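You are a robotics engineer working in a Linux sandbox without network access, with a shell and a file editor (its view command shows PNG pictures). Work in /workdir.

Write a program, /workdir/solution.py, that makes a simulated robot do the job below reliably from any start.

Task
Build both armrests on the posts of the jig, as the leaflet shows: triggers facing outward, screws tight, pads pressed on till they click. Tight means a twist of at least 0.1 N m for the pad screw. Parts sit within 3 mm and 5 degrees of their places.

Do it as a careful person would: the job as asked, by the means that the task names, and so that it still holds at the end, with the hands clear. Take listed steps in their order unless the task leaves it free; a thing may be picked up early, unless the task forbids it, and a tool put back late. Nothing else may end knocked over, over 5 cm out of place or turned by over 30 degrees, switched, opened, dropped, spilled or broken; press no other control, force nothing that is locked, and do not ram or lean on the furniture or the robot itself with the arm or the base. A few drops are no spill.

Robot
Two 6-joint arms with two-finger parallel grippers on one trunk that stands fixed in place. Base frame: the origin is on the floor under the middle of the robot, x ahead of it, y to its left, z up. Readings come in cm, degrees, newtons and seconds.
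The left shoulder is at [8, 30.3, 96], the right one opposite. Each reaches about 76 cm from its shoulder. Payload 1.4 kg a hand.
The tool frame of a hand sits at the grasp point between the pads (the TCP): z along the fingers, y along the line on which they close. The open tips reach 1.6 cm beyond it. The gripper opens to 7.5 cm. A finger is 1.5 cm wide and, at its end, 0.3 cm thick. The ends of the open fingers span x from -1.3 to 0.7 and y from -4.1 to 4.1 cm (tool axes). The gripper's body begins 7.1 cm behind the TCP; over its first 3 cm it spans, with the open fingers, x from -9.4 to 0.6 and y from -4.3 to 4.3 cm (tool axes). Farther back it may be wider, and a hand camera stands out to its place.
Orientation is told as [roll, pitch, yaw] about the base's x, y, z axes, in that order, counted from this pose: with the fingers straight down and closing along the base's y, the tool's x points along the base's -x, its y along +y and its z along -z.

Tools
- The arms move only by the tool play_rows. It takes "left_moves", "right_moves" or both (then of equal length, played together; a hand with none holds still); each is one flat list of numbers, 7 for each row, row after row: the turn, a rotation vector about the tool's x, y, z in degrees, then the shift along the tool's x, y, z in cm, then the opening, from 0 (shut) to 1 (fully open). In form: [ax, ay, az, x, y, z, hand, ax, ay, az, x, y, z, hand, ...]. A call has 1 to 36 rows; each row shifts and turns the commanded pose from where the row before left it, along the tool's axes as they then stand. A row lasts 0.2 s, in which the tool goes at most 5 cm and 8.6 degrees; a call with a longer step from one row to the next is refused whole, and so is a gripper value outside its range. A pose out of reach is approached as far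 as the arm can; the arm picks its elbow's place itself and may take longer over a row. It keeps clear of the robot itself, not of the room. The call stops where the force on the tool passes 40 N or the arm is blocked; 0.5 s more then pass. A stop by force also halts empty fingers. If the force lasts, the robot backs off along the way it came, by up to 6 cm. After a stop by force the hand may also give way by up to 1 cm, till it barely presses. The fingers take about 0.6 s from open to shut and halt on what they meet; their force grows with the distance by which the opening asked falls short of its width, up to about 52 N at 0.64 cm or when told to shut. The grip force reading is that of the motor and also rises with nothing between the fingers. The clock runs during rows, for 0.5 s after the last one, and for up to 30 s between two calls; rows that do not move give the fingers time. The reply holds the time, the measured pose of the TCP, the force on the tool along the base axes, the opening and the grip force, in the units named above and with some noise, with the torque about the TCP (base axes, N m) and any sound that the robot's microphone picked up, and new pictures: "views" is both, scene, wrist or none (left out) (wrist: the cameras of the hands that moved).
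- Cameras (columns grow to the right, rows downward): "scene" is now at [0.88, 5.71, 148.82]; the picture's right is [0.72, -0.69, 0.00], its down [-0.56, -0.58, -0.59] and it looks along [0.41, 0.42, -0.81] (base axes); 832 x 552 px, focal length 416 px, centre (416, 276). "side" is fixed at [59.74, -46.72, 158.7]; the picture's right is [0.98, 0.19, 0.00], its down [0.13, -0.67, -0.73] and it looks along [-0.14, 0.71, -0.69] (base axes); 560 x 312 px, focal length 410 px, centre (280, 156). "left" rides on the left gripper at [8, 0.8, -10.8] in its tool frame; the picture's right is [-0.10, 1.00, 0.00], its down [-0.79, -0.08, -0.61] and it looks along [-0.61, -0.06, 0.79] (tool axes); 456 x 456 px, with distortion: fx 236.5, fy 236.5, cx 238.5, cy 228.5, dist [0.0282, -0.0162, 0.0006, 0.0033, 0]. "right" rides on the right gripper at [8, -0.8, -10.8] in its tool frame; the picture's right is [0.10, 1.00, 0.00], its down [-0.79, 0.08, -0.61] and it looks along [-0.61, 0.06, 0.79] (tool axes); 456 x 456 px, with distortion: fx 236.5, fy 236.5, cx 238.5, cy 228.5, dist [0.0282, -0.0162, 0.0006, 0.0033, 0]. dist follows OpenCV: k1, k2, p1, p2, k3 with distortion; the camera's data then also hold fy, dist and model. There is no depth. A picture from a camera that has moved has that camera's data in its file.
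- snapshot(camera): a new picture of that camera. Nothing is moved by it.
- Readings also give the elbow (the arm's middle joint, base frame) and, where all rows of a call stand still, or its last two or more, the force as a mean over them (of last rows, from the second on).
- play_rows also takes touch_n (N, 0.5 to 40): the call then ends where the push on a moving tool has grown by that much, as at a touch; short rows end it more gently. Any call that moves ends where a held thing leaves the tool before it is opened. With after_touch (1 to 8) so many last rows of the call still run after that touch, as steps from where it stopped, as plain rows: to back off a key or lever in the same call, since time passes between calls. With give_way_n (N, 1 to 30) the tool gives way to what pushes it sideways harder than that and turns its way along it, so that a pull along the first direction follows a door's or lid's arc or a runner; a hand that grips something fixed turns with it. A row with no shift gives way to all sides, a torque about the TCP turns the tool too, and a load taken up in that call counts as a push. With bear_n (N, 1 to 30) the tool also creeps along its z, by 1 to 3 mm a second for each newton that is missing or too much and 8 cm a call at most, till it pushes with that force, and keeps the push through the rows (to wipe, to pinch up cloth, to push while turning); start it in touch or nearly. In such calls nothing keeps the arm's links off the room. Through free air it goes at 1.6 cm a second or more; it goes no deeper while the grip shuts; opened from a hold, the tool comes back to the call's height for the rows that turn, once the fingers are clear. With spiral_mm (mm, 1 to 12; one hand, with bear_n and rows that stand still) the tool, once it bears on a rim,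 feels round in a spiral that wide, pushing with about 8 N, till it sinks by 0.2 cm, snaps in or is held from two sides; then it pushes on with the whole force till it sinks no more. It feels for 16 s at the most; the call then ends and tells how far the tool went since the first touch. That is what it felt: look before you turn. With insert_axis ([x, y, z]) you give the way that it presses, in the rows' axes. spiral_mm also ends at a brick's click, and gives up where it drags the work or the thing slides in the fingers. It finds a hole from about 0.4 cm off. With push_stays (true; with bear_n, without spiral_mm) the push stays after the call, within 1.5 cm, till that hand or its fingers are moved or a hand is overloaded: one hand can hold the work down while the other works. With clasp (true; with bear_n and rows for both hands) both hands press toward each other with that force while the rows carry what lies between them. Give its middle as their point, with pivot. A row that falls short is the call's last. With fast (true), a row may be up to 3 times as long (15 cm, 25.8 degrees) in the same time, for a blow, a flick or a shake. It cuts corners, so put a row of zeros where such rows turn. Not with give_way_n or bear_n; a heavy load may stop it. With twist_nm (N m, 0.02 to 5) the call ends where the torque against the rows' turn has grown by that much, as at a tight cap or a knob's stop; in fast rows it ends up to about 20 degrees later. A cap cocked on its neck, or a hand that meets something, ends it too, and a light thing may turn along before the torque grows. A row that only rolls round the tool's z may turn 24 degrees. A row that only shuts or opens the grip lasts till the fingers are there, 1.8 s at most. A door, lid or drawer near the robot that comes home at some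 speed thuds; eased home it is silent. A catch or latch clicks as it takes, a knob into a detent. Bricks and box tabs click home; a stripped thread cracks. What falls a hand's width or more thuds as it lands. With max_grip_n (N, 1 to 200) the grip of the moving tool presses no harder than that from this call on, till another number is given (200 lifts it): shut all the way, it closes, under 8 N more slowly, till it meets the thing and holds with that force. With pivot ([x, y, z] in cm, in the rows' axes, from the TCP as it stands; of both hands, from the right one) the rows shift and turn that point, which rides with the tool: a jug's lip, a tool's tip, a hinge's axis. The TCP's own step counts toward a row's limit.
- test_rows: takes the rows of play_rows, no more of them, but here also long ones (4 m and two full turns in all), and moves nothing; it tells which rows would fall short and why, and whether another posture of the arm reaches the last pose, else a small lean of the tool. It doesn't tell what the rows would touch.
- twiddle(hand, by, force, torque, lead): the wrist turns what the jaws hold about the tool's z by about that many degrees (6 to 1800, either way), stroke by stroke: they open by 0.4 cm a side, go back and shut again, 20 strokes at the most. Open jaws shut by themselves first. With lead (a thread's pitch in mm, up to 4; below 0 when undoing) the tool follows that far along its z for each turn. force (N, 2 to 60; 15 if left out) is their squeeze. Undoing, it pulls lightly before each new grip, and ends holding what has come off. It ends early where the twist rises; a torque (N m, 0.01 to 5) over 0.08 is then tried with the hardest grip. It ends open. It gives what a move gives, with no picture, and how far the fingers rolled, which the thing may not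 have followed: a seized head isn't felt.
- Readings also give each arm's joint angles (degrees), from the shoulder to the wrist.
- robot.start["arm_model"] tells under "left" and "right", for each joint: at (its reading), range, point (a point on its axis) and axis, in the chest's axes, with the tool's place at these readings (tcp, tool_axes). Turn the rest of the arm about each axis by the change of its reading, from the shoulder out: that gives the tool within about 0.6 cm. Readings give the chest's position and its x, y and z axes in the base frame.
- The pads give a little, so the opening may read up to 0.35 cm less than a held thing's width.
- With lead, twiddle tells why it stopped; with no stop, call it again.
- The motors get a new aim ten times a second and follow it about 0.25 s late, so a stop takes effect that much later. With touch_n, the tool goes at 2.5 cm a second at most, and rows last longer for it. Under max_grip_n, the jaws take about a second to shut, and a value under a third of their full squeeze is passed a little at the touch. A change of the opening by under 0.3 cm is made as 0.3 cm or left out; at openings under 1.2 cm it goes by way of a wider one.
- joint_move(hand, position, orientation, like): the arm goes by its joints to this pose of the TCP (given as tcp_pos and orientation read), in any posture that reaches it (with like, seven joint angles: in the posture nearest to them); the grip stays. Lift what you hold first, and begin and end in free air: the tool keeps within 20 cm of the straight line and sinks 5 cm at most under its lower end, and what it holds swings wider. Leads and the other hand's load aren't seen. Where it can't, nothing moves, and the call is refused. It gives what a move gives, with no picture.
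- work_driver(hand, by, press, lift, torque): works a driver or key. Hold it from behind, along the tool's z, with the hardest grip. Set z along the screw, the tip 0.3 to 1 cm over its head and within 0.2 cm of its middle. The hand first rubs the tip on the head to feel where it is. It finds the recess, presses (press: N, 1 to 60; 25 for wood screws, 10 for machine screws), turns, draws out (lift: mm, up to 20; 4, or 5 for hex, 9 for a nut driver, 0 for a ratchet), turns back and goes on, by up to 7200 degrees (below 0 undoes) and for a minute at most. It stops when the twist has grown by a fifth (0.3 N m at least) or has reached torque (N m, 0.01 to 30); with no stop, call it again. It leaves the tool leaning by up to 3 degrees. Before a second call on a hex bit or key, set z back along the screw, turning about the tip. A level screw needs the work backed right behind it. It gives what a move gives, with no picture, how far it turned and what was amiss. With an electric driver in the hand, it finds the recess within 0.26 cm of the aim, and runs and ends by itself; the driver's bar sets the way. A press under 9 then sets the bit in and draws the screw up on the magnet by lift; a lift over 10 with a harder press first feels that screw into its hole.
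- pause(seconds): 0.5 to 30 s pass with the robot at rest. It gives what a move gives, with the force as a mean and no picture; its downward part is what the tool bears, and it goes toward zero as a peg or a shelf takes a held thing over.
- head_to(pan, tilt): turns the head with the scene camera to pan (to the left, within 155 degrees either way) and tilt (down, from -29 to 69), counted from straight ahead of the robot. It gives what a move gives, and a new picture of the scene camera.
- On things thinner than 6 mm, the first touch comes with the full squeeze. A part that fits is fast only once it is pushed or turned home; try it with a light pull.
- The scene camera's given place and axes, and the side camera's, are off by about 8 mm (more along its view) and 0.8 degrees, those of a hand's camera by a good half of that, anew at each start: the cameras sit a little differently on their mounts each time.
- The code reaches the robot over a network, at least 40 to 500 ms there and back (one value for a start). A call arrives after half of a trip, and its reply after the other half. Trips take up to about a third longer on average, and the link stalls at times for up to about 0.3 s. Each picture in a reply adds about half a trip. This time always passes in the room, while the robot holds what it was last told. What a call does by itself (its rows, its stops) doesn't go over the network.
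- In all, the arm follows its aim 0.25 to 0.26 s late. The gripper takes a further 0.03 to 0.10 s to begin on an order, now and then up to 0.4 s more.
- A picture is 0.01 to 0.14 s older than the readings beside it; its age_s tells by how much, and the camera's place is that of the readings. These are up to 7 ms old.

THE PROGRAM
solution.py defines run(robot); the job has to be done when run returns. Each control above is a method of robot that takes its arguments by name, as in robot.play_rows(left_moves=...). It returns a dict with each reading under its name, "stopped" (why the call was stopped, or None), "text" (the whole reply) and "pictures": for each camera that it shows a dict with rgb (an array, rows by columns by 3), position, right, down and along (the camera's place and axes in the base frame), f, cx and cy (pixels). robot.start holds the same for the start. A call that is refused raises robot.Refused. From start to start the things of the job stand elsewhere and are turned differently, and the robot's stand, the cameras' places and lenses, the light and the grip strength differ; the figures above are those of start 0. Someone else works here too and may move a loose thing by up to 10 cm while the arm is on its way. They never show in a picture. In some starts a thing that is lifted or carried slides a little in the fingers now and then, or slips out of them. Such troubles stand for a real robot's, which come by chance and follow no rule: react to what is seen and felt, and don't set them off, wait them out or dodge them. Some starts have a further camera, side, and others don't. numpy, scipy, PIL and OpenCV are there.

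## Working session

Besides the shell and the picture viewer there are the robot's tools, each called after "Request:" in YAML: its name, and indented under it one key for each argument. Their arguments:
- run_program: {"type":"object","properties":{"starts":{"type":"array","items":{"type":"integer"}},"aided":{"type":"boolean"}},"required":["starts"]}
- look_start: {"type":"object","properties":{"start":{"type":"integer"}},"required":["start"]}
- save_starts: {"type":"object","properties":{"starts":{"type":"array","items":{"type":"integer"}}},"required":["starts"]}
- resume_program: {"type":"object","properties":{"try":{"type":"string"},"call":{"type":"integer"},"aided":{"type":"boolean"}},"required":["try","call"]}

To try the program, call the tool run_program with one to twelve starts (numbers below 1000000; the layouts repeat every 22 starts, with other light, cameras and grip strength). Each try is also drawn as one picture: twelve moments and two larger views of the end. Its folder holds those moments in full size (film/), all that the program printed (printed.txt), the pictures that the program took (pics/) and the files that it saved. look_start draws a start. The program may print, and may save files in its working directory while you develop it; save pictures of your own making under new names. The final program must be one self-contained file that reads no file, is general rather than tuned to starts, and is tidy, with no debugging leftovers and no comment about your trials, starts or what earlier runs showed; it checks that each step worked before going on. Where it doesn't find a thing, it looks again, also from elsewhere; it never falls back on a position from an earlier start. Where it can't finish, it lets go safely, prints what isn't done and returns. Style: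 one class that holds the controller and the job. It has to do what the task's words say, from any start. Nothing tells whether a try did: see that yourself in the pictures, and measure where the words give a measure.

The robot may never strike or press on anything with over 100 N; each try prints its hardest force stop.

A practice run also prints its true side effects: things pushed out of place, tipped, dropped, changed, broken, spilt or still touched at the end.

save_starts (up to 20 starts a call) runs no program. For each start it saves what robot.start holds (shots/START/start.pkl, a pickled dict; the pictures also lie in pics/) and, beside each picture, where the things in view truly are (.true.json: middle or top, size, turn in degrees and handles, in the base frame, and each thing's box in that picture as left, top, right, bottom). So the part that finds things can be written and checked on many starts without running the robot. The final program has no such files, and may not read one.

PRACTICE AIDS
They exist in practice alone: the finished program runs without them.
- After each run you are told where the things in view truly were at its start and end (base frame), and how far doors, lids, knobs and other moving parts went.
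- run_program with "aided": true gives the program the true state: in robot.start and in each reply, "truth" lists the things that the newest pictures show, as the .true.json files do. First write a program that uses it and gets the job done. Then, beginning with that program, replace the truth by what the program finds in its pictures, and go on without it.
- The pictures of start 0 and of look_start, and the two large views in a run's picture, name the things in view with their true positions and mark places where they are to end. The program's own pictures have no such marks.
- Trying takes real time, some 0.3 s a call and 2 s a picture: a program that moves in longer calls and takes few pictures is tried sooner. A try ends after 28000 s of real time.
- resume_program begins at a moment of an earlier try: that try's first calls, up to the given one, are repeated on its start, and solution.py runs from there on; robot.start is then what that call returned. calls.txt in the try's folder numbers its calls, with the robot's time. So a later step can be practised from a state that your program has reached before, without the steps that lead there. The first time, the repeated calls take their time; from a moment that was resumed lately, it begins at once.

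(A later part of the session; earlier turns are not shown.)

```bash
cd /workdir && ls && wc -l src/* && cat src/a_geo.py
```

```text
__pycache__
ba1.pkl
ba1.py
ba2.py
cal.pkl
cal2.pkl
column_err.npy
dev.py
devb.py
dv.py
e1.py
e2.py
e3.py
e4.py
e5.py
err1.py
err2.py
fg1.py
fg2.py
hy.py
jigviews.pkl
kin.py
lin.pkl
lp.py
off.py
ov.py
pad_err.npy
pics
plate_err.npy
runs
shape.py
sheet.py
shots
solution.py
spring_err.npy
src
start0
sw.py
t1.py
t10.py
t11.py
t12.py
t13.py
t14.py
t15.py
t16.py
t17.py
t18.py
t19.py
t2.py
t20.py
t21.py
t22.py
t23.py
t24.py
t25.py
t26.py
t27.py
t28.py
t29.py
t3.py
t30.py
t31.py
t32.py
t33.py
t34.py
t35.py
t4.py
t5.py
t6.py
t7.py
t8.py
t9.py
tab.py
trigger_err.npy
trk0.py
v
vis0.py
x1.py
x2.py
x3.py
x4.py
x5.py
x6.py
  196 src/a_geo.py
   90 src/b1_shapes.py
   87 src/b2_models.py
  213 src/b3_vision.py
  133 src/b4_detect.py
  229 src/c_motion.py
  262 src/d_look.py
   62 src/e_plan.py
  162 src/f_job.py
 1434 total
import itertools

import cv2
import numpy as np
from scipy.optimize import least_squares
from scipy.spatial import ConvexHull
from scipy.spatial.transform import Rotation


class Record:
    """Named values; two records are equal only if they are the same one."""

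    def __init__(self, **values):
        vars(self).update(values)


# ---------------------------------------------------------------- poses (cm, degrees, 4 x 4 matrices)

X, Y, Z = range(3)
TABLE = 74.0


def rot(axis, degrees):
    a = np.radians(np.asarray(degrees, float))
    pose = np.zeros(a.shape + (4, 4)) + np.eye(4)
    i, j = (axis + 1) % 3, (axis + 2) % 3
    pose[..., i, i] = pose[..., j, j] = np.cos(a)
    pose[..., j, i], pose[..., i, j] = np.sin(a), -np.sin(a)
    return pose


def shift(x=0.0, y=0.0, z=0.0):
    p = np.stack(np.broadcast_arrays(x, y, z), -1)
    pose = np.zeros(p.shape[:-1] + (4, 4)) + np.eye(4)
    pose[..., :3, 3] = p
    return pose


def flat(x, y, yaw, z=TABLE):
    return shift(x, y, z) @ rot(Z, yaw)


def inv(pose):
    return np.linalg.inv(pose)


def apply(pose, points):
    points = np.asarray(points, float)
    if points.ndim == 1:
        return pose[..., :3, :3] @ points + pose[..., :3, 3]
    return points @ np.swapaxes(pose[..., :3, :3], -1, -2) + pose[..., None, :3, 3]


def from_step(step):
    """The pose of six numbers: a shift and a rotation vector."""
    pose = shift(*step[:3])
    pose[:3, :3] = cv2.Rodrigues(np.radians(step[3:]))[0]
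    return pose


def to_step(pose):
    return np.concatenate([pose[..., :3, 3], Rotation.from_matrix(pose[..., :3, :3]).as_rotvec(degrees=True)], -1)


def yaw_of(pose):
    return np.degrees(np.arctan2(pose[..., 1, 0], pose[..., 0, 0]))


def norm(v):
    return np.linalg.norm(v, axis=-1)


def first(entry):
    return entry[0]


def unit(v):
    return v / (norm(v)[..., None] + 1e-12)


# ---------------------------------------------------------------- the arms

SIDES = {'left': 1, 'right': -1}
LIMITS = np.array([[-140, 165], [-85, 115], [16, 172], [-85, 85], [5, 175], [-115, 115]], float)
FINGERS_DOWN = np.diag([-1.0, 1.0, -1.0, 1.0])
FULL_OPENING = 7.5
STIFFNESS = np.radians([80, 80, 80, 10, 10, 10])
PARKED = np.array([-115, 12, 72, 62, 90, 0.0])
BACKLASH = np.array([0.14, 0.02, 0, 0, 0.01, 0.05])
SHOULDER_SAG = np.array([0, 0, -0.15, 0, -0.55, 0])
VIEW_NOISE = [0.06, 0.06, 0.06, 0.14, 0.14, 0.14]
# Place of the jig, then for each arm: joint offsets, shoulder pose, camera mount, backlash of the first joint.
CALIBRATION_DOUBT = np.r_[2, 2, 1, np.tile([1.5, 0.5, 0.7, 2.7, 1.7, 2, 0.2, 0.2, 0.3, 0.4, 0.4, 0.05,
                                            0.06, 0.04, 0.04, 0.1, 0.18, 0.1, 0.07], 2)]
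HAND_DOUBT = [0.12, 0.12, 0.12, 0.25, 0.25, 0.25]
GRIP_DOUBT = [0.15, 0.04, 0.15, 0.7, 3, 0.7]
SEAT_DOUBT = [0.05, 0.05, 0.05, 0.4, 0.4, 0.4]
FRICTION_PLAY = np.array([0.25, 0.85, 0.2, 0.45, 0.35, 0.3])


def link_poses(arm, q):
    """Poses of upper arm, forearm, wrist and tool for joint angles q (..., 6)."""
    side, q = arm.side, np.moveaxis(np.asarray(q, float), -1, 0)
    upper = arm.base @ rot(Z, -side * q[0]) @ shift(x=2) @ rot(Y, q[1])
    fore = upper @ shift(z=26.4) @ rot(Y, q[2])
    wrist = fore @ shift(-6, 0, 24.5) @ rot(Y, q[3])
    tool = wrist @ shift(z=7.4) @ rot(X, side * (90 - q[4])) @ rot(Z, -side * q[5]) @ shift(4.4, 0, 16.63)
    return upper, fore, wrist, tool


def forward(arm, q):
    return link_poses(arm, q)[3]


def inverse(arm, tool):
    """Joint angles for tool poses (..., 4, 4); nan where the arm is too short."""
    side, tool = arm.side, inv(arm.base) @ tool
    wrist = apply(tool, [-4.4, 0, -16.63])
    heading = np.degrees(np.arctan2(wrist[..., 1], wrist[..., 0]))
    local = rot(Z, -heading) @ tool
    pitch = np.degrees(np.arctan2(local[..., 0, 2], local[..., 2, 2])) % 360
    lean = -np.degrees(np.arcsin(np.clip(local[..., 1, 2], -1, 1)))
    roll = yaw_of(rot(X, -lean) @ rot(Y, -pitch) @ local)
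    out = np.hypot(wrist[..., 0], wrist[..., 1]) - 2 - 7.4 * np.sin(np.radians(pitch))
    up = wrist[..., 2] - 7.4 * np.cos(np.radians(pitch))
    upper, fore = 26.4, np.hypot(6, 24.5)
    cosine = (out ** 2 + up ** 2 - upper ** 2 - fore ** 2) / (2 * upper * fore)
    bend = np.arccos(np.where(abs(cosine) <= 1, cosine, np.nan))
    shoulder = np.degrees(np.arctan2(out, up) - np.arctan2(fore * np.sin(bend), upper + fore * np.cos(bend)))
    elbow = np.degrees(bend + np.arctan2(6, 24.5))
    return np.stack([-side * heading, shoulder, elbow, pitch - shoulder - elbow, 90 - side * lean, -side * roll], -1)


def joint_torques(arm, q, point, force):
    """Torques (N m) at the joints from a force at a point of the tool."""
    spots = apply(forward(arm, q + np.vstack([np.zeros(6), 0.01 * np.eye(6)])), point)
    return (spots[1:] - spots[0]) @ force / np.radians(1)


def joint_room(q):
    """Degrees left to the nearest joint limit or to the straight elbow; negative if out of reach."""
    room = np.minimum(q - LIMITS[:, 0], LIMITS[:, 1] - q) - [0, 0, 8, 0, 0, 0]
    return np.nan_to_num(room.min(-1), nan=-99)


def beads(a, b, count, radius):
    return np.c_[np.linspace(a, b, count), np.full(count, radius)]


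def finger_beads():
    """Points on one shut finger; its thickness grows along y."""
    levels = [1.55, 1.1, 0.6, 0, -0.9, -1.8, -3.3, -4.5, -5.1, -6.6]
    backs = [-0.45, -0.85, -1.25, -1.75, -2.5, -3.3, -5, -7, -9.4, -9.4]
    thick = [0.3, 0.37, 0.45, 0.55, 0.8, 1.1, 1.55, 2.0, 2.2, 2.2]
    return np.vstack([beads([0.65, y, z], [back, y, z], int(2 + (0.65 - back) / 2.2), 0)
                      for z, back, t in zip(levels, backs, thick) for y in (0, t)])


FINGER = finger_beads()
PALM = np.vstack([beads([x, -3.4, -7.9], [x, 3.4, -7.9], 4, 1.1) for x in (-0.3, -3, -5.8, -8.6)] + [
    beads([-4.4, 0, -11], [-4.4, 0, -17.5], 3, 3.4), beads([-8.4, -1, -10], [-8.4, 1, -10], 2, 1.5),
    beads([0, 0, -12.1], [6, 0, -12.1], 4, 1.0), beads([8.7, -0.6, -12], [8.7, 0.6, -12], 2, 1.9)])
ARM = [beads([0, 0, 8], [0, 0, 26.4], 4, 4.8), beads([-5, 0, 4], [-6, 0, 24.5], 5, 4.2),
       beads([0, 0, 4], [0, 0, 7.4], 2, 4.2)]


def hand_beads(opening):
    finger = FINGER + [0, opening / 2, 0, 0]
    return np.vstack([finger, finger * [1, -1, 1, 1], PALM])


def place_beads(pose, spheres):
    centres = apply(pose, spheres[:, :3])
    return np.concatenate([centres, np.broadcast_to(spheres[:, 3:], centres.shape[:-1] + (1,))], -1)


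def box_gap(spheres, frames, halves):
    """Least gap between spheres (..., n, 4) and boxes, given by inverse poses and half sizes."""
    gap = np.full(spheres.shape[:-2], 99.0)
    low, high = spheres.reshape(-1, 4).min(0), spheres.reshape(-1, 4).max(0)
    for frame, half in zip(frames, halves):
        centre = -frame[:3, 3] @ frame[:3, :3]
        reach = half @ abs(frame[:3, :3]) + high[3] + 4
        if (centre + reach > low[:3]).all() and (centre - reach < high[:3]).all():
            d = abs(spheres[..., :3] @ frame[:3, :3].T + frame[:3, 3]) - half
            gap = np.minimum(gap, (norm(np.maximum(d, 0)) + np.minimum(d.max(-1), 0) - spheres[..., 3]).min(-1))
    return gap


def pinch(x, y, low, heading, tilt):
    """A tool pose with a level closing line, the fingertips over (x, y) and their lowest corner at low."""
    pose = rot(Z, heading) @ rot(Y, -tilt) @ FINGERS_DOWN
    middle = apply(pose, [0.1, 0, 1.1])
    lowest = apply(pose, [[0.65, 0, 1.55], [-0.45, 0, 1.55]])[:, 2].min()
    return shift(x - middle[0], y - middle[1], low - lowest) @ pose
```

```bash
cd /workdir && cat src/c_motion.py src/e_plan.py
```

```text
class ArmrestBuilder:
    def __init__(self, robot):
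        self.robot = robot
        self.random = np.random.default_rng(0)
        self.reply = robot.start
        self.things = []
        self.arms = {name: Record(name=name, side=side, nominal=Record(side=side, base=shift(6, 30 * side, 96)),
                                  base=shift(6, 30 * side, 96), offset=np.zeros(6), backlash=BACKLASH,
                                  slack=np.zeros(6), play=FRICTION_PLAY.copy(), read=None, held=None, grip=None,
                                  opening=min(robot.start[name + '_opening'], FULL_OPENING))
                     for name, side in SIDES.items()}
        self.take_readings(robot.start)
        for arm in self.arms.values():
            arm.aim, arm.usual_base = arm.read.copy(), arm.base
            arm.mount = arm.given_mount = inv(arm.read_pose) @ picture_pose(robot.start['pictures'][arm.name])

    # ------------------------------------------------------------ readings

    def call(self, control, **arguments):
        reply = getattr(self.robot, control)(**arguments)
        if 'left_tcp_pos' in reply:
            self.take_readings(reply)
        return reply

    def take_readings(self, reply):
        self.reply = reply
        for arm in self.arms.values():
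            roll, pitch, yaw = reply[arm.name + '_orientation']
            arm.read_pose = shift(*reply[arm.name + '_tcp_pos']) @ rot(Z, yaw) @ rot(Y, pitch) @ rot(X, roll) @ FINGERS_DOWN
            coarse = np.delete(reply[arm.name + '_joint angles'], 2)
            fine = inverse(arm.nominal, arm.read_pose)
            read = fine if (abs(fine - coarse) < 1).all() else coarse
            if arm.read is not None:
                arm.slack = np.clip(arm.slack - (read - arm.read), -arm.backlash, arm.backlash)
            arm.read = read
            arm.width = reply[arm.name + '_opening']
            if arm.held:
                arm.held.pose = self.tool(arm) @ arm.grip

    def joints(self, arm):
        return arm.read + arm.offset + arm.slack

    def tool(self, arm):
        return forward(arm, self.joints(arm))

    def other(self, arm):
        return self.arms['right' if arm.name == 'left' else 'left']

    # ------------------------------------------------------------ collisions

    def obstacles(self, ignore=()):
        frames, halves = [], []
        for thing in self.things:
            if not any(thing is t for t in ignore):
                for box in np.reshape(getattr(thing, 'boxes', None) or BOXES[thing.kind], (-1, 3, 2)):
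                    frames.append(inv(thing.pose @ shift(*box.mean(1))))
                    halves.append((box[:, 1] - box[:, 0]) / 2)
        return frames, halves

    def body(self, arm, q, opening):
        """Spheres on the hand, and spheres on the links of the arm."""
        poses = link_poses(arm, q)
        links = np.concatenate([place_beads(pose, spheres) for pose, spheres in zip(poses, ARM)], -2)
        return place_beads(poses[3], hand_beads(opening)), links

    def clearance(self, arm, q, opening=None, ignore=(), table=True, load=True, partner=True):
        """Gap between the arm at joint angles q (..., 6) and everything else."""
        hand, links = self.body(arm, q, arm.width if opening is None else opening)
        if arm.held and load:
            hand = np.concatenate([hand, place_beads(forward(arm, q) @ arm.grip, box_beads(BOXES[arm.held.kind]))], -2)
        spheres = np.concatenate([hand, links], -2)
        gap = box_gap(spheres, *self.obstacles([arm.held, *ignore]))
        bulky = spheres if table else spheres[..., 2 * len(FINGER):2 * len(FINGER) + len(PALM), :]
        gap = np.minimum(gap, (bulky[..., 2] - bulky[..., 3]).min(-1) - TABLE)
        gap = np.minimum(gap, box_gap(hand, [shift(4, 0, -60)], [np.array([18, 38, 41])]))
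        if partner:
            theirs = self.outline(self.other(arm), self.joints(self.other(arm)))
            ours = self.outline(arm, q)[..., None, :]
            gap = np.minimum(gap, (norm(ours[..., :3] - theirs[:, :3]) - ours[..., 3] - theirs[:, 3]).min((-1, -2)))
        return gap

    def outline(self, arm, q):
        """A few large spheres round a whole arm, to keep the two arms apart."""
        poses = link_poses(arm, q)
        hand = np.array([[0, 0, 0, 3], [-1.5, 0, -3.5, 4.5], [-2, 0, -7, 6], [-7, 0, -7, 6], [-4.4, 0, -13, 4.5],
                         [3, 0, -12, 2.5], [8.7, 0, -12, 3]])
        return np.concatenate([place_beads(pose, spheres) for pose, spheres in zip(poses, ARM + [hand])], -2)

    # ------------------------------------------------------------ moving

    def play(self, arm, aims, hold=0, **options):
        """Send commanded joint angles to the arm as rows; returns the last reply."""
        rows, last = [], arm.aim
        for aim in aims:
            for count in itertools.count(1):
                poses = forward(arm.nominal, np.linspace(last, aim, count + 1))
                steps = to_step(inv(poses[:-1]) @ poses[1:])
                if norm(steps[:, :3]).max() < 4.8 and norm(steps[:, 3:]).max() < 8.4:
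                    break
            rows += [[*step[3:], *step[:3]] for step in steps]
            last = aim
        rows += [[0] * 6] * hold
        for first in range(0, len(rows), 36):
            moves = [float(v) for row in rows[first:first + 36] for v in (*row, arm.opening / FULL_OPENING)]
            extra = {k: v for k, v in options.items() if k != 'views' or first + 36 >= len(rows)}
            reply = self.call('play_rows', **{arm.name + '_moves': moves}, **extra)
            if reply['stopped'] or 'out of reach' in reply['text']:
                arm.aim = arm.read.copy()
                reply['stopped'] = reply['stopped'] or 'out of reach'
                return reply
        arm.aim = np.array(last)
        return reply

    def lead(self, arm, q, point, force):
        """How far the command has to lie beyond the joints for a point of the tool to exert a force."""
        return joint_torques(arm, q, point, force) / STIFFNESS

    def drive(self, arm, path, learn=0.5, **options):
        """Move through true joint angles, leading each joint by its friction and backlash."""
        aims, last, way = [], self.joints(arm), np.zeros(6)
        for q in path:
            moving = abs(q - last) > 0.03
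            way, last = np.where(moving, np.sign(q - last), way), np.where(moving, q, last)
            aims.append(last - arm.offset + np.where(way == 0, -arm.slack, way * (arm.play + arm.backlash)))
            if arm.held:
                aims[-1] += self.lead(arm, last, apply(arm.grip, PARTS[arm.held.kind].middle), [0, 0, PARTS[arm.held.kind].weight])
        reply = self.play(arm, aims, **options)
        if not reply['stopped']:
            arm.aim += learn * abs(way) * (self.joints(arm) - last)
        return reply

    def line_joints(self, arm, goal, start=None, step=1.0):
        start = self.tool(arm) if start is None else start
        turn = to_step(inv(start) @ goal)
        count = int(1 + max(norm(turn[:3]) / step, norm(turn[3:]) / (3 * step)))
        return inverse(arm, np.array([start @ from_step(turn * k / count) for k in range(1, count + 1)]))

    def line(self, arm, goal, step=1.0, **options):
        path = self.line_joints(arm, goal, step=step)
        if joint_room(path).min() < -3:
            raise Trouble('a straight move is out of reach')
        return self.drive(arm, path, **options)

    def route(self, arm, goal):
        """Joint angles of a free way to goal, from two trees that grow toward each other."""
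        start = self.joints(arm)
        opening = max(arm.opening, arm.width)
        ends = self.clearance(arm, np.array([start, goal]), opening)

        def free(a, b):
            q = np.linspace(a, b, int(2 + abs(b - a) @ [0.8, 0.8, 0.6, 0.3, 0.25, 0.15] / 1.5))
            tips = forward(arm, np.vstack([q, start, goal]))[:, :3, 3]
            need = np.minimum(ends[0] - 0.1 + 0.25 * norm(tips[:-2] - tips[-2]), ends[1] - 0.1 + 0.25 * norm(tips[:-2] - tips[-1]))
            return (self.clearance(arm, q, opening) >= np.minimum(need, 2.5)).all()

        def raised(q):
            for rise in ([0, -6, -2, 4, 0, 0], [0, -12, 2, 6, 0, 0], [0, -22, 10, 10, 0, 0]):
                yield np.clip(q + rise, LIMITS[:, 0], LIMITS[:, 1])

        if free(start, goal):
            return [goal]
        for a, b in zip(raised(start), raised(goal)):
            if free(start, a) and free(a, b) and free(b, goal):
                return [a, b, goal]
        trees = [[[start]], [[goal]]]
        for attempt in range(600):
            near, far = trees[attempt % 2], trees[1 - attempt % 2]
            wish = start + (goal - start) * self.random.random() + self.random.normal([0, -10, 0, 0, 0, 0], [15, 20, 20, 25, 20, 30])
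            branch = min(near, key=lambda way: norm(way[-1] - wish))
            node = branch[-1] + (wish - branch[-1]) * min(1, self.random.uniform(8, 45) / norm(wish - branch[-1]))
            if joint_room(node) > 0 and free(branch[-1], node):
                near.append(branch + [node])
                facing = min(far, key=lambda way: norm(way[-1] - node))
                if free(node, facing[-1]):
                    way = (near[-1] + facing[::-1])[::-1 if attempt % 2 else 1]
                    k = 0
                    while k < len(way) - 2:
                        if free(way[k], way[k + 2]):
                            del way[k + 1]
                        else:
                            k += 1
                    return way[1:]
        raise Trouble('no free way for the %s arm' % arm.name)

    def travel(self, arm, goal, **options):
        """Go through free air to joint angles or to a tool pose."""
        arm.base = arm.usual_base
        goal = inverse(arm, goal) if goal.ndim == 2 else goal
        if joint_room(goal) < -3:
            raise Trouble('a pose is out of reach')
        way = self.route(arm, goal)
        before = way[-2] if len(way) > 1 else self.joints(arm)
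        ease = goal + (before - goal) * min(1, 2 / (norm(before - goal) + 1e-6))
        reply = self.drive(arm, way[:-1] + [ease, goal], learn=1, **{'hold': 1, **options})
        if reply['stopped']:
            raise Trouble('the %s arm was stopped: %s' % (arm.name, reply['stopped']))
        return reply

    def settle(self, arm, goal, point=(0, 0, 1), tolerance=(0.04, 0.04, 0.08, 0.6, 0.6, 0.6), tries=6, learn=0.5):
        """Bring a point of the tool to where the goal pose has it, with the wrist joints where they suffice."""
        tolerance = np.array(tolerance)

        def error(q):
            pose = forward(arm, q)
            turn = Rotation.from_matrix(goal[:3, :3] @ pose[:3, :3].T).as_rotvec(degrees=True)
            return np.r_[apply(goal, point) - apply(pose, point), turn] / tolerance

        for _ in range(tries):
            q = self.joints(arm)
            miss = error(q)
            if abs(miss).max() < 1:
                return True
            slope = np.array([(miss - error(q + 0.01 * e)) / 0.01 for e in np.eye(6)]).T
            best = None
            for used in itertools.product((False, True), repeat=6):
                change, part = np.zeros(6), slope[:, used]
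                change[list(used)] = np.linalg.lstsq(part, miss, rcond=None)[0]
                cost = ((miss - slope @ change) ** 2).sum() + ((0.1 * part) ** 2).sum()
                if any(used) and (best is None or cost < best[0]):
                    best = cost, change
            self.drive(arm, [q + best[1]], learn=learn)
        return abs(error(self.joints(arm))).max() < 1

    def jaws(self, arm, opening, force=200, **options):
        """Open or shut the fingers with the joints at rest."""
        arm.opening = float(np.clip(opening, 0, FULL_OPENING))
        return self.play(arm, [arm.aim], hold=2, max_grip_n=force, **options)


    # ------------------------------------------------------------ choosing grasps

    def grasp_costs(self, arm, thing, poses, grasps, rise, lifts=0):
        """The cost of each grasp (columns) with the thing at each pose (rows); infinite where it is impossible."""
        tools = shift(z=lifts + 0 * grasps.widths) @ (poses[:, None] @ grasps.poses)
        low, high = inverse(arm, tools), inverse(arm, shift(z=rise) @ tools)
        room = np.minimum(joint_room(low), joint_room(high))
        costs = np.full(room.shape, np.inf)
        for width in set(grasps.widths):
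            rows, columns = np.nonzero((room > 0) & (grasps.widths == width))
            for k in range(0, len(rows), 150):
                at = rows[k:k + 150], columns[k:k + 150]
                gap = self.clearance(arm, low[at], width + 0.9, [thing], table=False, load=False, partner=False)
                tips = apply(tools[at], FINGER[:, :3])[..., 2].min(-1) - TABLE
                tilt = np.degrees(np.arccos(-tools[at][:, 2, 2]))
                cost = (0.08 * np.maximum(12 - room[at], 0) + 1.5 * np.maximum(0.9 - gap, 0)
                        + 0.02 * np.maximum(tilt - 25, 0) + 0.003 * abs(low[at][:, 5]))
                costs[at] = np.where((gap > 0.12) & (tips > 0.03), cost, np.inf)
        return costs

    def staging_poses(self, thing):
        """Poses on free parts of the table where a thing can be put down to be gripped anew."""
        rest = RESTS[thing.kind][0][0]
        yaws = [0] if thing.kind == 'spring' else np.arange(0, 360, 15 if thing.kind == 'screw' else 30)
        spheres, boxes = box_beads(BOXES[thing.kind]), self.obstacles([thing])
        spots = []
        for x, y in itertools.product(np.arange(-32, -4, 4), np.arange(-28, 29, 4)):
            spot = apply(self.jig.pose, [x, y, 0])
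            poses = flat(spot[0], spot[1], np.array(yaws)) @ rest
            gaps = box_gap(place_beads(poses, spheres), *boxes)
            if spot[0] > 26 and gaps.max() > 2.5:
                spots.append((min(gaps.mean(), 5), spot, poses[gaps > 2.5]))
        chosen = []
        for _, spot, poses in sorted(spots, key=first, reverse=True):
            if all(norm(spot - taken) > 7 for taken, _ in chosen):
                chosen.append((spot, poses))
        return np.concatenate([poses for _, poses in chosen])

    def choose_move(self, thing, seats):
        """The first carry of the cheapest way to one of the seats: arm, grasp, and the seat or a pose on the table."""
        grasps, arms = grasp_set(thing.kind), list(self.arms.values())

        def table(poses, *rise):
            return np.hstack([self.grasp_costs(arm, thing, poses, grasps, *rise) + grasps.costs / 2 for arm in arms])

        targets = [seat.host.pose @ seat.offset for seat in seats]
        picks, puts = table(thing.pose[None], 4)[0], table(np.array(targets), PARTS[thing.kind].entry + 1.5, grasps.releases)
        options = picks + 2 * puts
        if options.min() > 2 * puts.min() + 3:
            stages = self.staging_poses(thing)
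            staged = table(stages, 4)
            onward = (staged + 2 * puts.min(0)).min(1)
            onward = np.minimum(onward, 3 + (staged + (staged + onward[:, None]).min(0)).min(1))
            options = np.vstack([options, picks + staged + onward[:, None] + 2])
            targets += list(stages)
        if not np.isfinite(options.min()):
            raise Trouble('no grasp brings the %s to its place' % thing.kind)
        target, column = np.unravel_index(options.argmin(), options.shape)
        arm, k = divmod(column, len(grasps.poses))
        return Record(arm=arms[arm], grasp=grasps.poses[k], width=grasps.widths[k], release=grasps.releases[k],
                      target=targets[target], seat=seats[target] if target < len(seats) else None, cost=options.min())
```

```bash
cd /workdir && cat src/f_job.py src/b1_shapes.py devb.py x5.py
```

```text
    # ------------------------------------------------------------ handling parts

    def find(self, kind):
        """A loose part of this kind, just seen from close by."""
        for attempt in range(8):
            if not self.loose(kind):
                self.survey()
            if self.loose(kind):
                guess = max(self.loose(kind), key=lambda thing: thing.score)
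                place = apply(guess.pose, PARTS[kind].middle)
                view = self.examine(place + [0, 0, 3.5 * (kind == 'column')], PARTS[kind].distance)
                seen = [thing for thing in self.loose(kind) if getattr(thing, 'view', None) is view]
                if seen:
                    return min(seen, key=lambda thing: norm(thing.pose[:3, 3] - place))
                if guess in self.things:
                    self.things.remove(guess)
        raise Trouble('no %s was found' % kind)

    def pick(self, thing, move):
        arm, kind = move.arm, thing.kind
        self.park(self.other(arm))
        above = inverse(arm, shift(z=4) @ thing.pose @ move.grasp)
        arm.opening = next((opening for opening in (7.5, 6, 4.5, 3) if opening > move.width + 0.9
                            and self.clearance(arm, above, opening) > 1), move.width + 0.9)
        view = self.go_and_look(arm, above)
        part = resting(kind, thing.pose, 0.3, 3)
        others = [t for t in self.things if t is not thing] + [part]
        thing.view.hand.step = np.zeros(6)
        seen, share = fit([(thing.view, part), (view, part)], others, (4, 3, 2, 2), 4)[1]
        self.note('pre-grasp', seen, share, part.parent.step, view.hand.step, pictures=[(thing.view, [part]), (view, [part])])
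        if share < 0.5:
            raise Trouble('the %s is no longer where it was' % kind)
        thing.pose = world(part)
        self.trust(arm, view.hand)
        goal = thing.pose @ move.grasp
        self.jaws(arm, move.width + 0.9)
        self.line(arm, shift(z=0.5) @ goal)
        self.settle(arm, goal)
        miss = to_step(inv(self.tool(arm)) @ goal)
        self.jaws(arm, 0, PARTS[kind].squeeze)
        arm.held, arm.grip = thing, from_step(miss * [1, 0, 1, 0, 1, 0]) @ inv(move.grasp)
        self.note('gripped', miss, arm.width, self.reply[arm.name + '_grasp_force'])
        self.line(arm, shift(z=4) @ goal, learn=0)
        self.check_grip(arm, move.width)

    def check_grip(self, arm, width):
        if abs(arm.width - width + 0.1) > 0.4:
            raise Trouble('the %s is not in the fingers' % arm.held.kind)

    def release(self, arm, way):
        """Open the fingers a little and draw the hand back."""
        arm.held = None
        self.jaws(arm, arm.width + 0.9)
        self.line(arm, shift(*way) @ self.tool(arm), learn=0, hold=2)

    def put_down(self, arm, pose):
        goal = pose @ inv(arm.grip)
        self.travel(arm, shift(z=3) @ goal)
        self.line(arm, shift(z=0.4) @ goal)
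        self.settle(arm, shift(z=0.15) @ goal, tolerance=(0.2, 0.2, 0.1, 1, 1, 1))
        self.line(arm, shift(z=-0.1) @ goal, learn=0)
        arm.held.pose = pose
        self.release(arm, [0, 0, 4])

    def post_observer(self, arm, points):
        """Bring the other hand's camera to where it sees the points across the view of this hand's camera."""
        observer = self.other(arm)
        own = unit((self.tool(arm) @ arm.mount)[:3, 3] - np.mean(points, axis=0))
        observer.opening = FULL_OPENING
        for near, far, wanted in ((14, 22, points), (20, 32, points), (14, 32, points[:1])):
            q, rays = self.viewpoints(observer, wanted, near, far)
            merits = norm(np.cross(unit(rays), own)) - 0.02 * norm(rays) - 1.5 * np.maximum(abs(unit(rays)[:, 2] - 0.5) - 0.2, 0)
            if len(q) > 3:
                self.travel(observer, q[merits.argmax()])
                return

    def measure(self, arm, host):
        """Find from both hands' cameras how the held part sits in the fingers, and where the hand is against the host."""
        views = self.views(arm, self.other(arm))
        hand = views[0].hand
        held = loosened(arm.held.kind, arm.grip, GRIP_DOUBT, shift(0.1, 0, 1.1), hand)
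        fixed = [thing for thing in self.things if not thing.loose and thing.kind in ('jig', 'column', 'trigger', 'plate')]
        bodies = [thing if thing is self.jig else loosened(thing.kind, thing.pose, SEAT_DOUBT, thing.pose @ shift(*PARTS[thing.kind].middle))
                  for thing in fixed]
        fingers = [part for part in views[1].robot_parts if part.kind == 'finger' and part.parent is hand]
        others = bodies + [held] + [thing for thing in self.things if thing not in fixed + [arm.held]]
        scene = [(view, item) for view in views for item in bodies] + [(views[1], finger) for finger in fingers]
        fit(scene, others, (4, 3), 2)
        results = fit([(view, held) for view in views] + scene, others, (4, 3, 2, 2), 3)
        self.note('measured', results[:2], held.parent.step, hand.step, views[1].hand.step, bodies[fixed.index(host)].parent and bodies[fixed.index(host)].parent.step,
                  pictures=[(view, bodies + [held] + fingers) for view in views])
        for thing, item in zip(fixed, bodies):
            thing.pose = world(item)
        arm.grip = inv(world(hand)) @ world(held)
        for view in views:
            self.trust(view.arm, view.hand)
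        arm.held.pose = world(held)

    def insert(self, arm, move):
        part, seat = PARTS[arm.held.kind], move.seat

        def goal(height):
            return seat.host.pose @ shift(z=height) @ seat.offset @ inv(arm.grip)

        self.travel(arm, goal(part.entry + 1.5))
        self.check_grip(arm, move.width)
        self.post_observer(arm, apply(arm.held.pose, part.marks))
        self.measure(arm, seat.host)
        for height in (0.5, 0.2, 0.2, 0.2):
            self.settle(arm, goal(part.entry + height), apply(arm.grip, part.marks[0]))
            self.measure(arm, seat.host)
            miss = to_step(inv(seat.host.pose @ seat.offset) @ arm.held.pose)
            self.note('hover', miss)
            if height < 0.3 and norm(apply(from_step(miss), part.marks[0])[:2] - part.marks[0][:2]) < 0.06:
                break
        self.line(arm, goal(move.release - 0.2), step=0.3, learn=0, hold=2)
        self.note('lowered', to_step(inv(seat.host.pose @ seat.offset) @ arm.held.pose))
        thing = arm.held
        self.release(arm, [0, 0, 3.5])
        thing.pose, thing.loose = seat.host.pose @ seat.offset, False

    def inspect(self, thing, arm):
        """How far a part lies from where it belongs, and how well it is seen there."""
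        views = self.views(arm, self.other(arm))
        part = loosened(thing.kind, thing.pose, [0.3, 0.3, 0.5, 4, 4, 4], thing.pose @ shift(*PARTS[thing.kind].middle))
        fixed = [t for t in self.things if not t.loose and t.kind in ('jig', 'column', 'trigger', 'plate') and t is not thing]
        others = [part] + [t for t in self.things if t is not thing]
        results = fit([(view, item) for item in [part] + fixed for view in views], others, (5, 4, 3, 2, 2), 3)
        self.note('inspected', results[:2], part.parent.step, pictures=[(view, [part]) for view in views])
        thing.pose = world(part)
        return part.parent.step

    def mount(self, kind, seats):
        """Bring a loose part of this kind to one of the seats; returns the part and its seat."""
        for attempt in range(4):
            thing = self.find(kind)
            move = self.choose_move(thing, seats)
            self.note('move', kind, move.arm.name, move.cost, move.seat is not None, inverse(move.arm, thing.pose @ move.grasp), inverse(move.arm, move.target @ move.grasp))
            self.pick(thing, move)
            if move.seat is None:
                self.put_down(move.arm, move.target)
                continue
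            self.insert(move.arm, move)
            self.inspect(thing, move.arm)
            return thing, move.seat
        raise Trouble('a %s could not be mounted' % kind)

    def seats(self, kind, post):
        if kind == 'column':
            offsets = [shift(0, 7 * post.side, 3.5) @ rot(Z, 90 * post.side)]
        elif kind == 'trigger':
            offsets = [shift(1.35, 0, 6.8)]
        elif kind == 'spring':
            offsets = [shift(z=7.1)]
        elif kind == 'plate':
            offsets = [shift(z=8.4) @ rot(Z, yaw) for yaw in (0, 180)]
        elif kind == 'screw':
            offsets = [shift(0, post.hole, 8.6) @ rot(Z, yaw) for yaw in range(0, 360, 10)]
        else:
            offsets = [shift(z=8.6) @ rot(Z, yaw) for yaw in (0, 180)]
        return [Record(post=post, host=self.jig if kind == 'column' else post.parts['column'], offset=offset) for offset in offsets]

# ---------------------------------------------------------------- what the arms must keep clear of

# Boxes (x0, x1, y0, y1, z0, z1) in the frame of each kind of thing.
BOXES = {
    'jig': [(-6, 6, -12.5, 12.5, 0, 1.5), (-4, 4, -1.2, 1.2, 0, 2.7), (-2.2, 2.2, -7.9, 7.9, 0, 2),
            (-1.8, 1.8, 6.1, 7.9, 0, 9.5), (-1.8, 1.8, -7.9, -6.1, 0, 9.5), (-14, -11, -8, 8, 0, 1.55)],
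    'column': [(-1.6, 1.6, -2.5, 2.5, 0, 6), (-1.9, 1.9, -4.8, 4.8, 6, 8.4)],
    'trigger': [(-2.45, 2.45, -1.2, 1.2, 0, 1.55)],
    'spring': [(-0.55, 0.55, -0.55, 0.55, 0, 1.9)],
    'plate': [(-2, 2, -7, 7, 0, 0.2), (-2, -1.75, -7, 7, 0, 1.1), (1.75, 2, -7, 7, 0, 1.1)],
    'screw': [(-0.5, 0.5, -0.5, 0.5, 0, 0.4), (-0.27, 0.27, -0.27, 0.27, -1.4, 0)],
    'pad': [(-2.8, 2.8, -10, 10, 0, 2.8)],
    'driver': [(-2.1, 2.1, -2.1, 2.1, 11.4, 22), (-3, 1.4, -1.4, 1.4, 8.6, 11.4), (-0.3, 0.3, -0.3, 0.3, 0, 8.6)],
    'holder': [(-3.3, 3.7, -13.7, 5.2, 0, 7.1), (-1.7, 1.7, -10.2, -6.8, 7.1, 19.8)],
    'block': [(-1, 1, -1, 1, -1, 1)],
}


# In the frame of the jig: where parts may lie, and the leaflet, the wall and the next bench.
WORKING_AREA = np.array([[-40, -52], [22, 56]])
SURROUNDINGS = [(16, 40, -8, 45, 0, 28), (25, 40, -100, 100, 0, 60), (-60, 40, 58, 100, 0, 24)]
DRIVER_STOWED = shift(z=0.6)


def box_beads(boxes, spacing=1.2):
    points = []
    for box in np.reshape(boxes, (-1, 3, 2)):
        axes = [np.linspace(a, b, int(2 + (b - a) / spacing)) for a, b in box]
        grid = np.array(list(itertools.product(*axes)))
        points.append(grid[((grid == box[:, 0]) | (grid == box[:, 1])).sum(1) >= 2])
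    points = np.vstack(points)
    return np.c_[points, np.zeros(len(points))]


class Trouble(Exception):
    """A step did not work."""


SCREW_LYING = shift(z=0.48) @ rot(Y, 78)

# The ways in which a part can lie on the table, the usual one first, and the turn after which it looks the same.
RESTS = {
    'column': [(np.eye(4), 180)],
    'trigger': [(np.eye(4), 180)],
    'spring': [(np.eye(4), 1)],
    'plate': [(np.eye(4), 180)],
    'screw': [(shift(x=0.4) @ SCREW_LYING, 360), (shift(z=0.44) @ rot(Y, 180), 1)],
    'pad': [(np.eye(4), 180)],
}


# Of each part: how many there are, its middle, its weight (N), the height over its seat at which it can first touch,
# the squeeze for it (N), and from how far a hand's camera sees it best.
PARTS = {
    'column': Record(count=2, middle=[0, 0, 5], weight=0.8, entry=6.0, squeeze=200, distance=25, marks=[[0, 0, 0], [0, 0, 3]]),
    'trigger': Record(count=2, middle=[0, 0, 0.7], weight=0, entry=1.6, squeeze=30, distance=19, marks=[[-1.35, 0, 0], [1.5, 0, 0.7]]),
    'spring': Record(count=2, middle=[0, 0, 0.9], weight=0, entry=1.3, squeeze=20, distance=19, marks=[[0, 0, 0], [0, 0, 0.5]]),
    'plate': Record(count=2, middle=[0, 0, 0.3], weight=0.6, entry=0.7, squeeze=40, distance=22, marks=[[0, 0, 0.2], [0, 3.6, 0.3], [0, -3.6, 0.3]]),
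    'screw': Record(count=4, middle=[0, 0, -0.4], weight=0, entry=1.4, squeeze=30, distance=18, marks=[[0, 0, -1.4], [0, 0, -0.8]]),
    'pad': Record(count=2, middle=[0, 0, 1.3], weight=1.0, entry=1.2, squeeze=40, distance=28, marks=[[0, 0, 0]]),
    'driver': Record(count=1, middle=[0, 0, 15], weight=4.0, entry=6.5, squeeze=200, distance=26, marks=[[0, 0, 0], [0, 0, 4]]),
}


def grasp_set(kind):
    """Tool poses in the frame of a part, with the width that the fingers meet, a cost, and how far over its seat they let go."""
    tilts = np.arange(-32, 51, 4.0)
    if kind == 'column':
        found = [(pinch(0, y, 6.3, heading, tilt), 3.8, 0.2 * (y * heading > 0), 0)
                 for y in (-2, 2) for heading in (90, -90) for tilt in tilts]
    elif kind == 'trigger':
        found = [(pinch(0, 0, 0.95, heading, tilt), 4.9, 0, 0.8) for heading in (90, -90) for tilt in tilts]
    elif kind == 'spring':
        found = [(pinch(0, 0, 1.1, heading, tilt), 1.2, 0, 0.4) for heading in range(0, 360, 15) for tilt in tilts[::2]]
    elif kind == 'plate':
        found = [(pinch(0, y, 0.2, heading, tilt), 4.0, 0.3 * abs(y), 0)
                 for y in (-2, 0, 2) for heading in (90, -90) for tilt in tilts]
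    elif kind == 'pad':
        found = [(pinch(0, y, 0.8, heading, tilt), 5.6, 0.3 * abs(y), 0)
                 for y in (-3, 0, 3) for heading in (90, -90) for tilt in tilts]
    elif kind == 'screw':
        head = apply(SCREW_LYING, [0, 0, 0.16])[0]
        found = [(inv(SCREW_LYING) @ pinch(head + 0.1 * np.cos(np.radians(heading)) * np.sin(np.radians(tilt)), 0, 0.06, heading, tilt), 0.95, 0, 0.9)
                 for heading in (0, 180) for tilt in np.arange(-48, 43, 3.0)]
    else:
        found = [(pinch(0, 0, low, 0, tilt), 4.2, 0.2 * (low - 11.2) + 0.03 * abs(tilt - 52), 0)
                 for low in (11.7, 13.7) for tilt in np.arange(44, 77, 4.0)]
    poses, widths, costs, releases = map(np.array, zip(*found))
    return Record(poses=poses, widths=widths, costs=costs, releases=releases)
import pickle,sys,glob,os,traceback,time
SRC=''.join(open(f).read() for f in sorted(glob.glob('/workdir/src/*.py')))
open('/tmp/SRC.py','w').write(SRC)
exec(compile(SRC,'/tmp/SRC.py','exec'))
np.set_printoptions(precision=2,suppress=True,linewidth=220)
KIND={'arm column':'column','height trigger':'trigger','trigger spring':'spring','pad plate':'plate','pad screw':'screw','arm pad':'pad','electric cross screwdriver':'driver'}
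def overlay(view,items,others=None,box=None,sc=2,gam=.75):
    rgb=np.clip(view.rgb,0,255)
    if box is None: box=(0,0,rgb.shape[1],rgb.shape[0])
    x0,y0,x1,y1=box
    im=cv2.warpAffine(rgb,np.array([[sc,0,-x0*sc],[0,sc,-y0*sc]],float),(int((x1-x0)*sc),int((y1-y0)*sc)),flags=cv2.INTER_CUBIC)
    im=(255*(np.clip(im[...,::-1],0,255)/255.)**gam).astype(np.uint8).copy()
    for it in items:
        p,n,uv,_=outline_points(view,it,items if others is None else others)
        for u,nn in zip((uv-[x0,y0])*sc,n): cv2.circle(im,tuple(int(x) for x in np.round(u*16)),10,(255,255,0),-1,cv2.LINE_AA,4)
    return im
def around(view,p,half): 
    u=project(view,np.array(p,float));return (u[0]-half,u[1]-half,u[0]+half,u[1]+half)
def fmt(a):
    if isinstance(a,np.ndarray): return '['+' '.join('%.2f'%x if abs(x)<10 else '%.0f'%x for x in a.ravel())+']'
    return '%.2f'%a if isinstance(a,(float,np.floating)) else str(a)
class Dev(ArmrestBuilder):
    def __init__(s,robot,state=None):
        s.log=[('start',{},dict(robot.start),{})];s.marks=[];s.out=open('notes.txt','w',buffering=1);s.t0=time.time()
        if state is None: s.n=0;super().__init__(robot)
        else: vars(s).update(pickle.load(open(state,'rb')));s.robot=robot;s.reply=robot.start;s.log*=s.n+1
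    def checkpoint(s,tag):
        pickle.dump({k:v for k,v in vars(s).items() if k not in('robot','log','marks','out','t0','reply')},open('state_%s.pkl'%tag,'wb'));s.note('CHECKPOINT',tag,'t=%.0f real=%.0f'%(s.reply['time_s'],time.time()-s.t0))
    def note(s,*a,pictures=()):
        print(s.n,*map(fmt,a),file=s.out)
        for k,(v,items) in enumerate(pictures):
            it=[i for i in items if i.kind not in('jig','finger')][-1] if any(i.kind not in('jig','finger') for i in items) else items[0]
            c=apply(world(it),PARTS[it.kind].marks[0] if it.kind in PARTS else [0,0,0]);half=dict(pad=170,plate=130,column=130,driver=90,trigger=70).get(it.kind,48)
            cv2.imwrite('o%03d_%s_%d.jpg'%(s.n,a[0].split()[0],k),overlay(v,items,box=around(v,c,half),sc=230/half,gam=.7),[1,92])
    def call(s,control,**k):
        d=super().call(control,**k);s.n+=1
        s.log.append((control,k,dict(d),{h:dict(q=s.joints(a),aim=a.aim.copy(),read=a.read.copy(),slack=a.slack.copy(),width=a.width,mount=a.mount,held=a.held and a.held.kind,grip=a.grip,base=a.base,offset=a.offset) for h,a in s.arms.items()}))
        extra=[l for l in d['text'].split('\n') if 'sound' in l.lower() or 'click' in l.lower() or 'heard' in l.lower()]
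        if d.get('stopped') or extra: s.note('!! stopped',d.get('stopped'),extra)
        return d
    def play(s,arm,aims,**k):
        d=super().play(arm,aims,**k);s.log[-1][3][arm.name]['aim']=arm.aim.copy();return d
    def mark(s,*tag): s.marks.append((len(s.log)-1,*tag))
    def save(s): pickle.dump(s.log,open('log.pkl','wb'));s.note('END t=%.0f real=%.0f cpu=%.0f'%(s.reply['time_s'],time.time()-s.t0,time.process_time()))
    def tell(s,kind,near,cam='scene'):
        d=s.call('snapshot',camera=cam)
        T=[t for t in d.get('truth',[]) if KIND.get(t['name'])==kind and norm(np.array(t['centre'][:2])-near[:2])<9]
        s.note('TRUTH',kind,[(t['centre'],t['yaw'],t['tilt'],{k:v for k,v in t.items() if k not in('name','centre','size','yaw','tilt','foot_top_z')}) for t in T]);return T
from devb import *
def run(robot):
    D=Dev(robot)
    try:
        D.set_up();D.note('jig',D.jig.pose[:3,3],yaw_of(D.jig.pose),*[a.offset for a in D.arms.values()]);D.survey()
        D.note('stock',[(t.kind,fmt(t.pose[:2,3])) for t in D.things if t.loose])
        D.posts=[Record(side=s,parts={}) for s in (1,-1)];D.checkpoint('setup')
        for kind in ('column','trigger'):
            for k in range(2):
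                thing,seat=D.mount(kind,[s for p in D.posts if kind not in p.parts for s in D.seats(kind,p)]);seat.post.parts[kind]=thing
                D.tell(kind,thing.pose[:3,3],'left');D.checkpoint(kind+str(k))
    except Exception: D.note(traceback.format_exc())
    finally: D.save()
```

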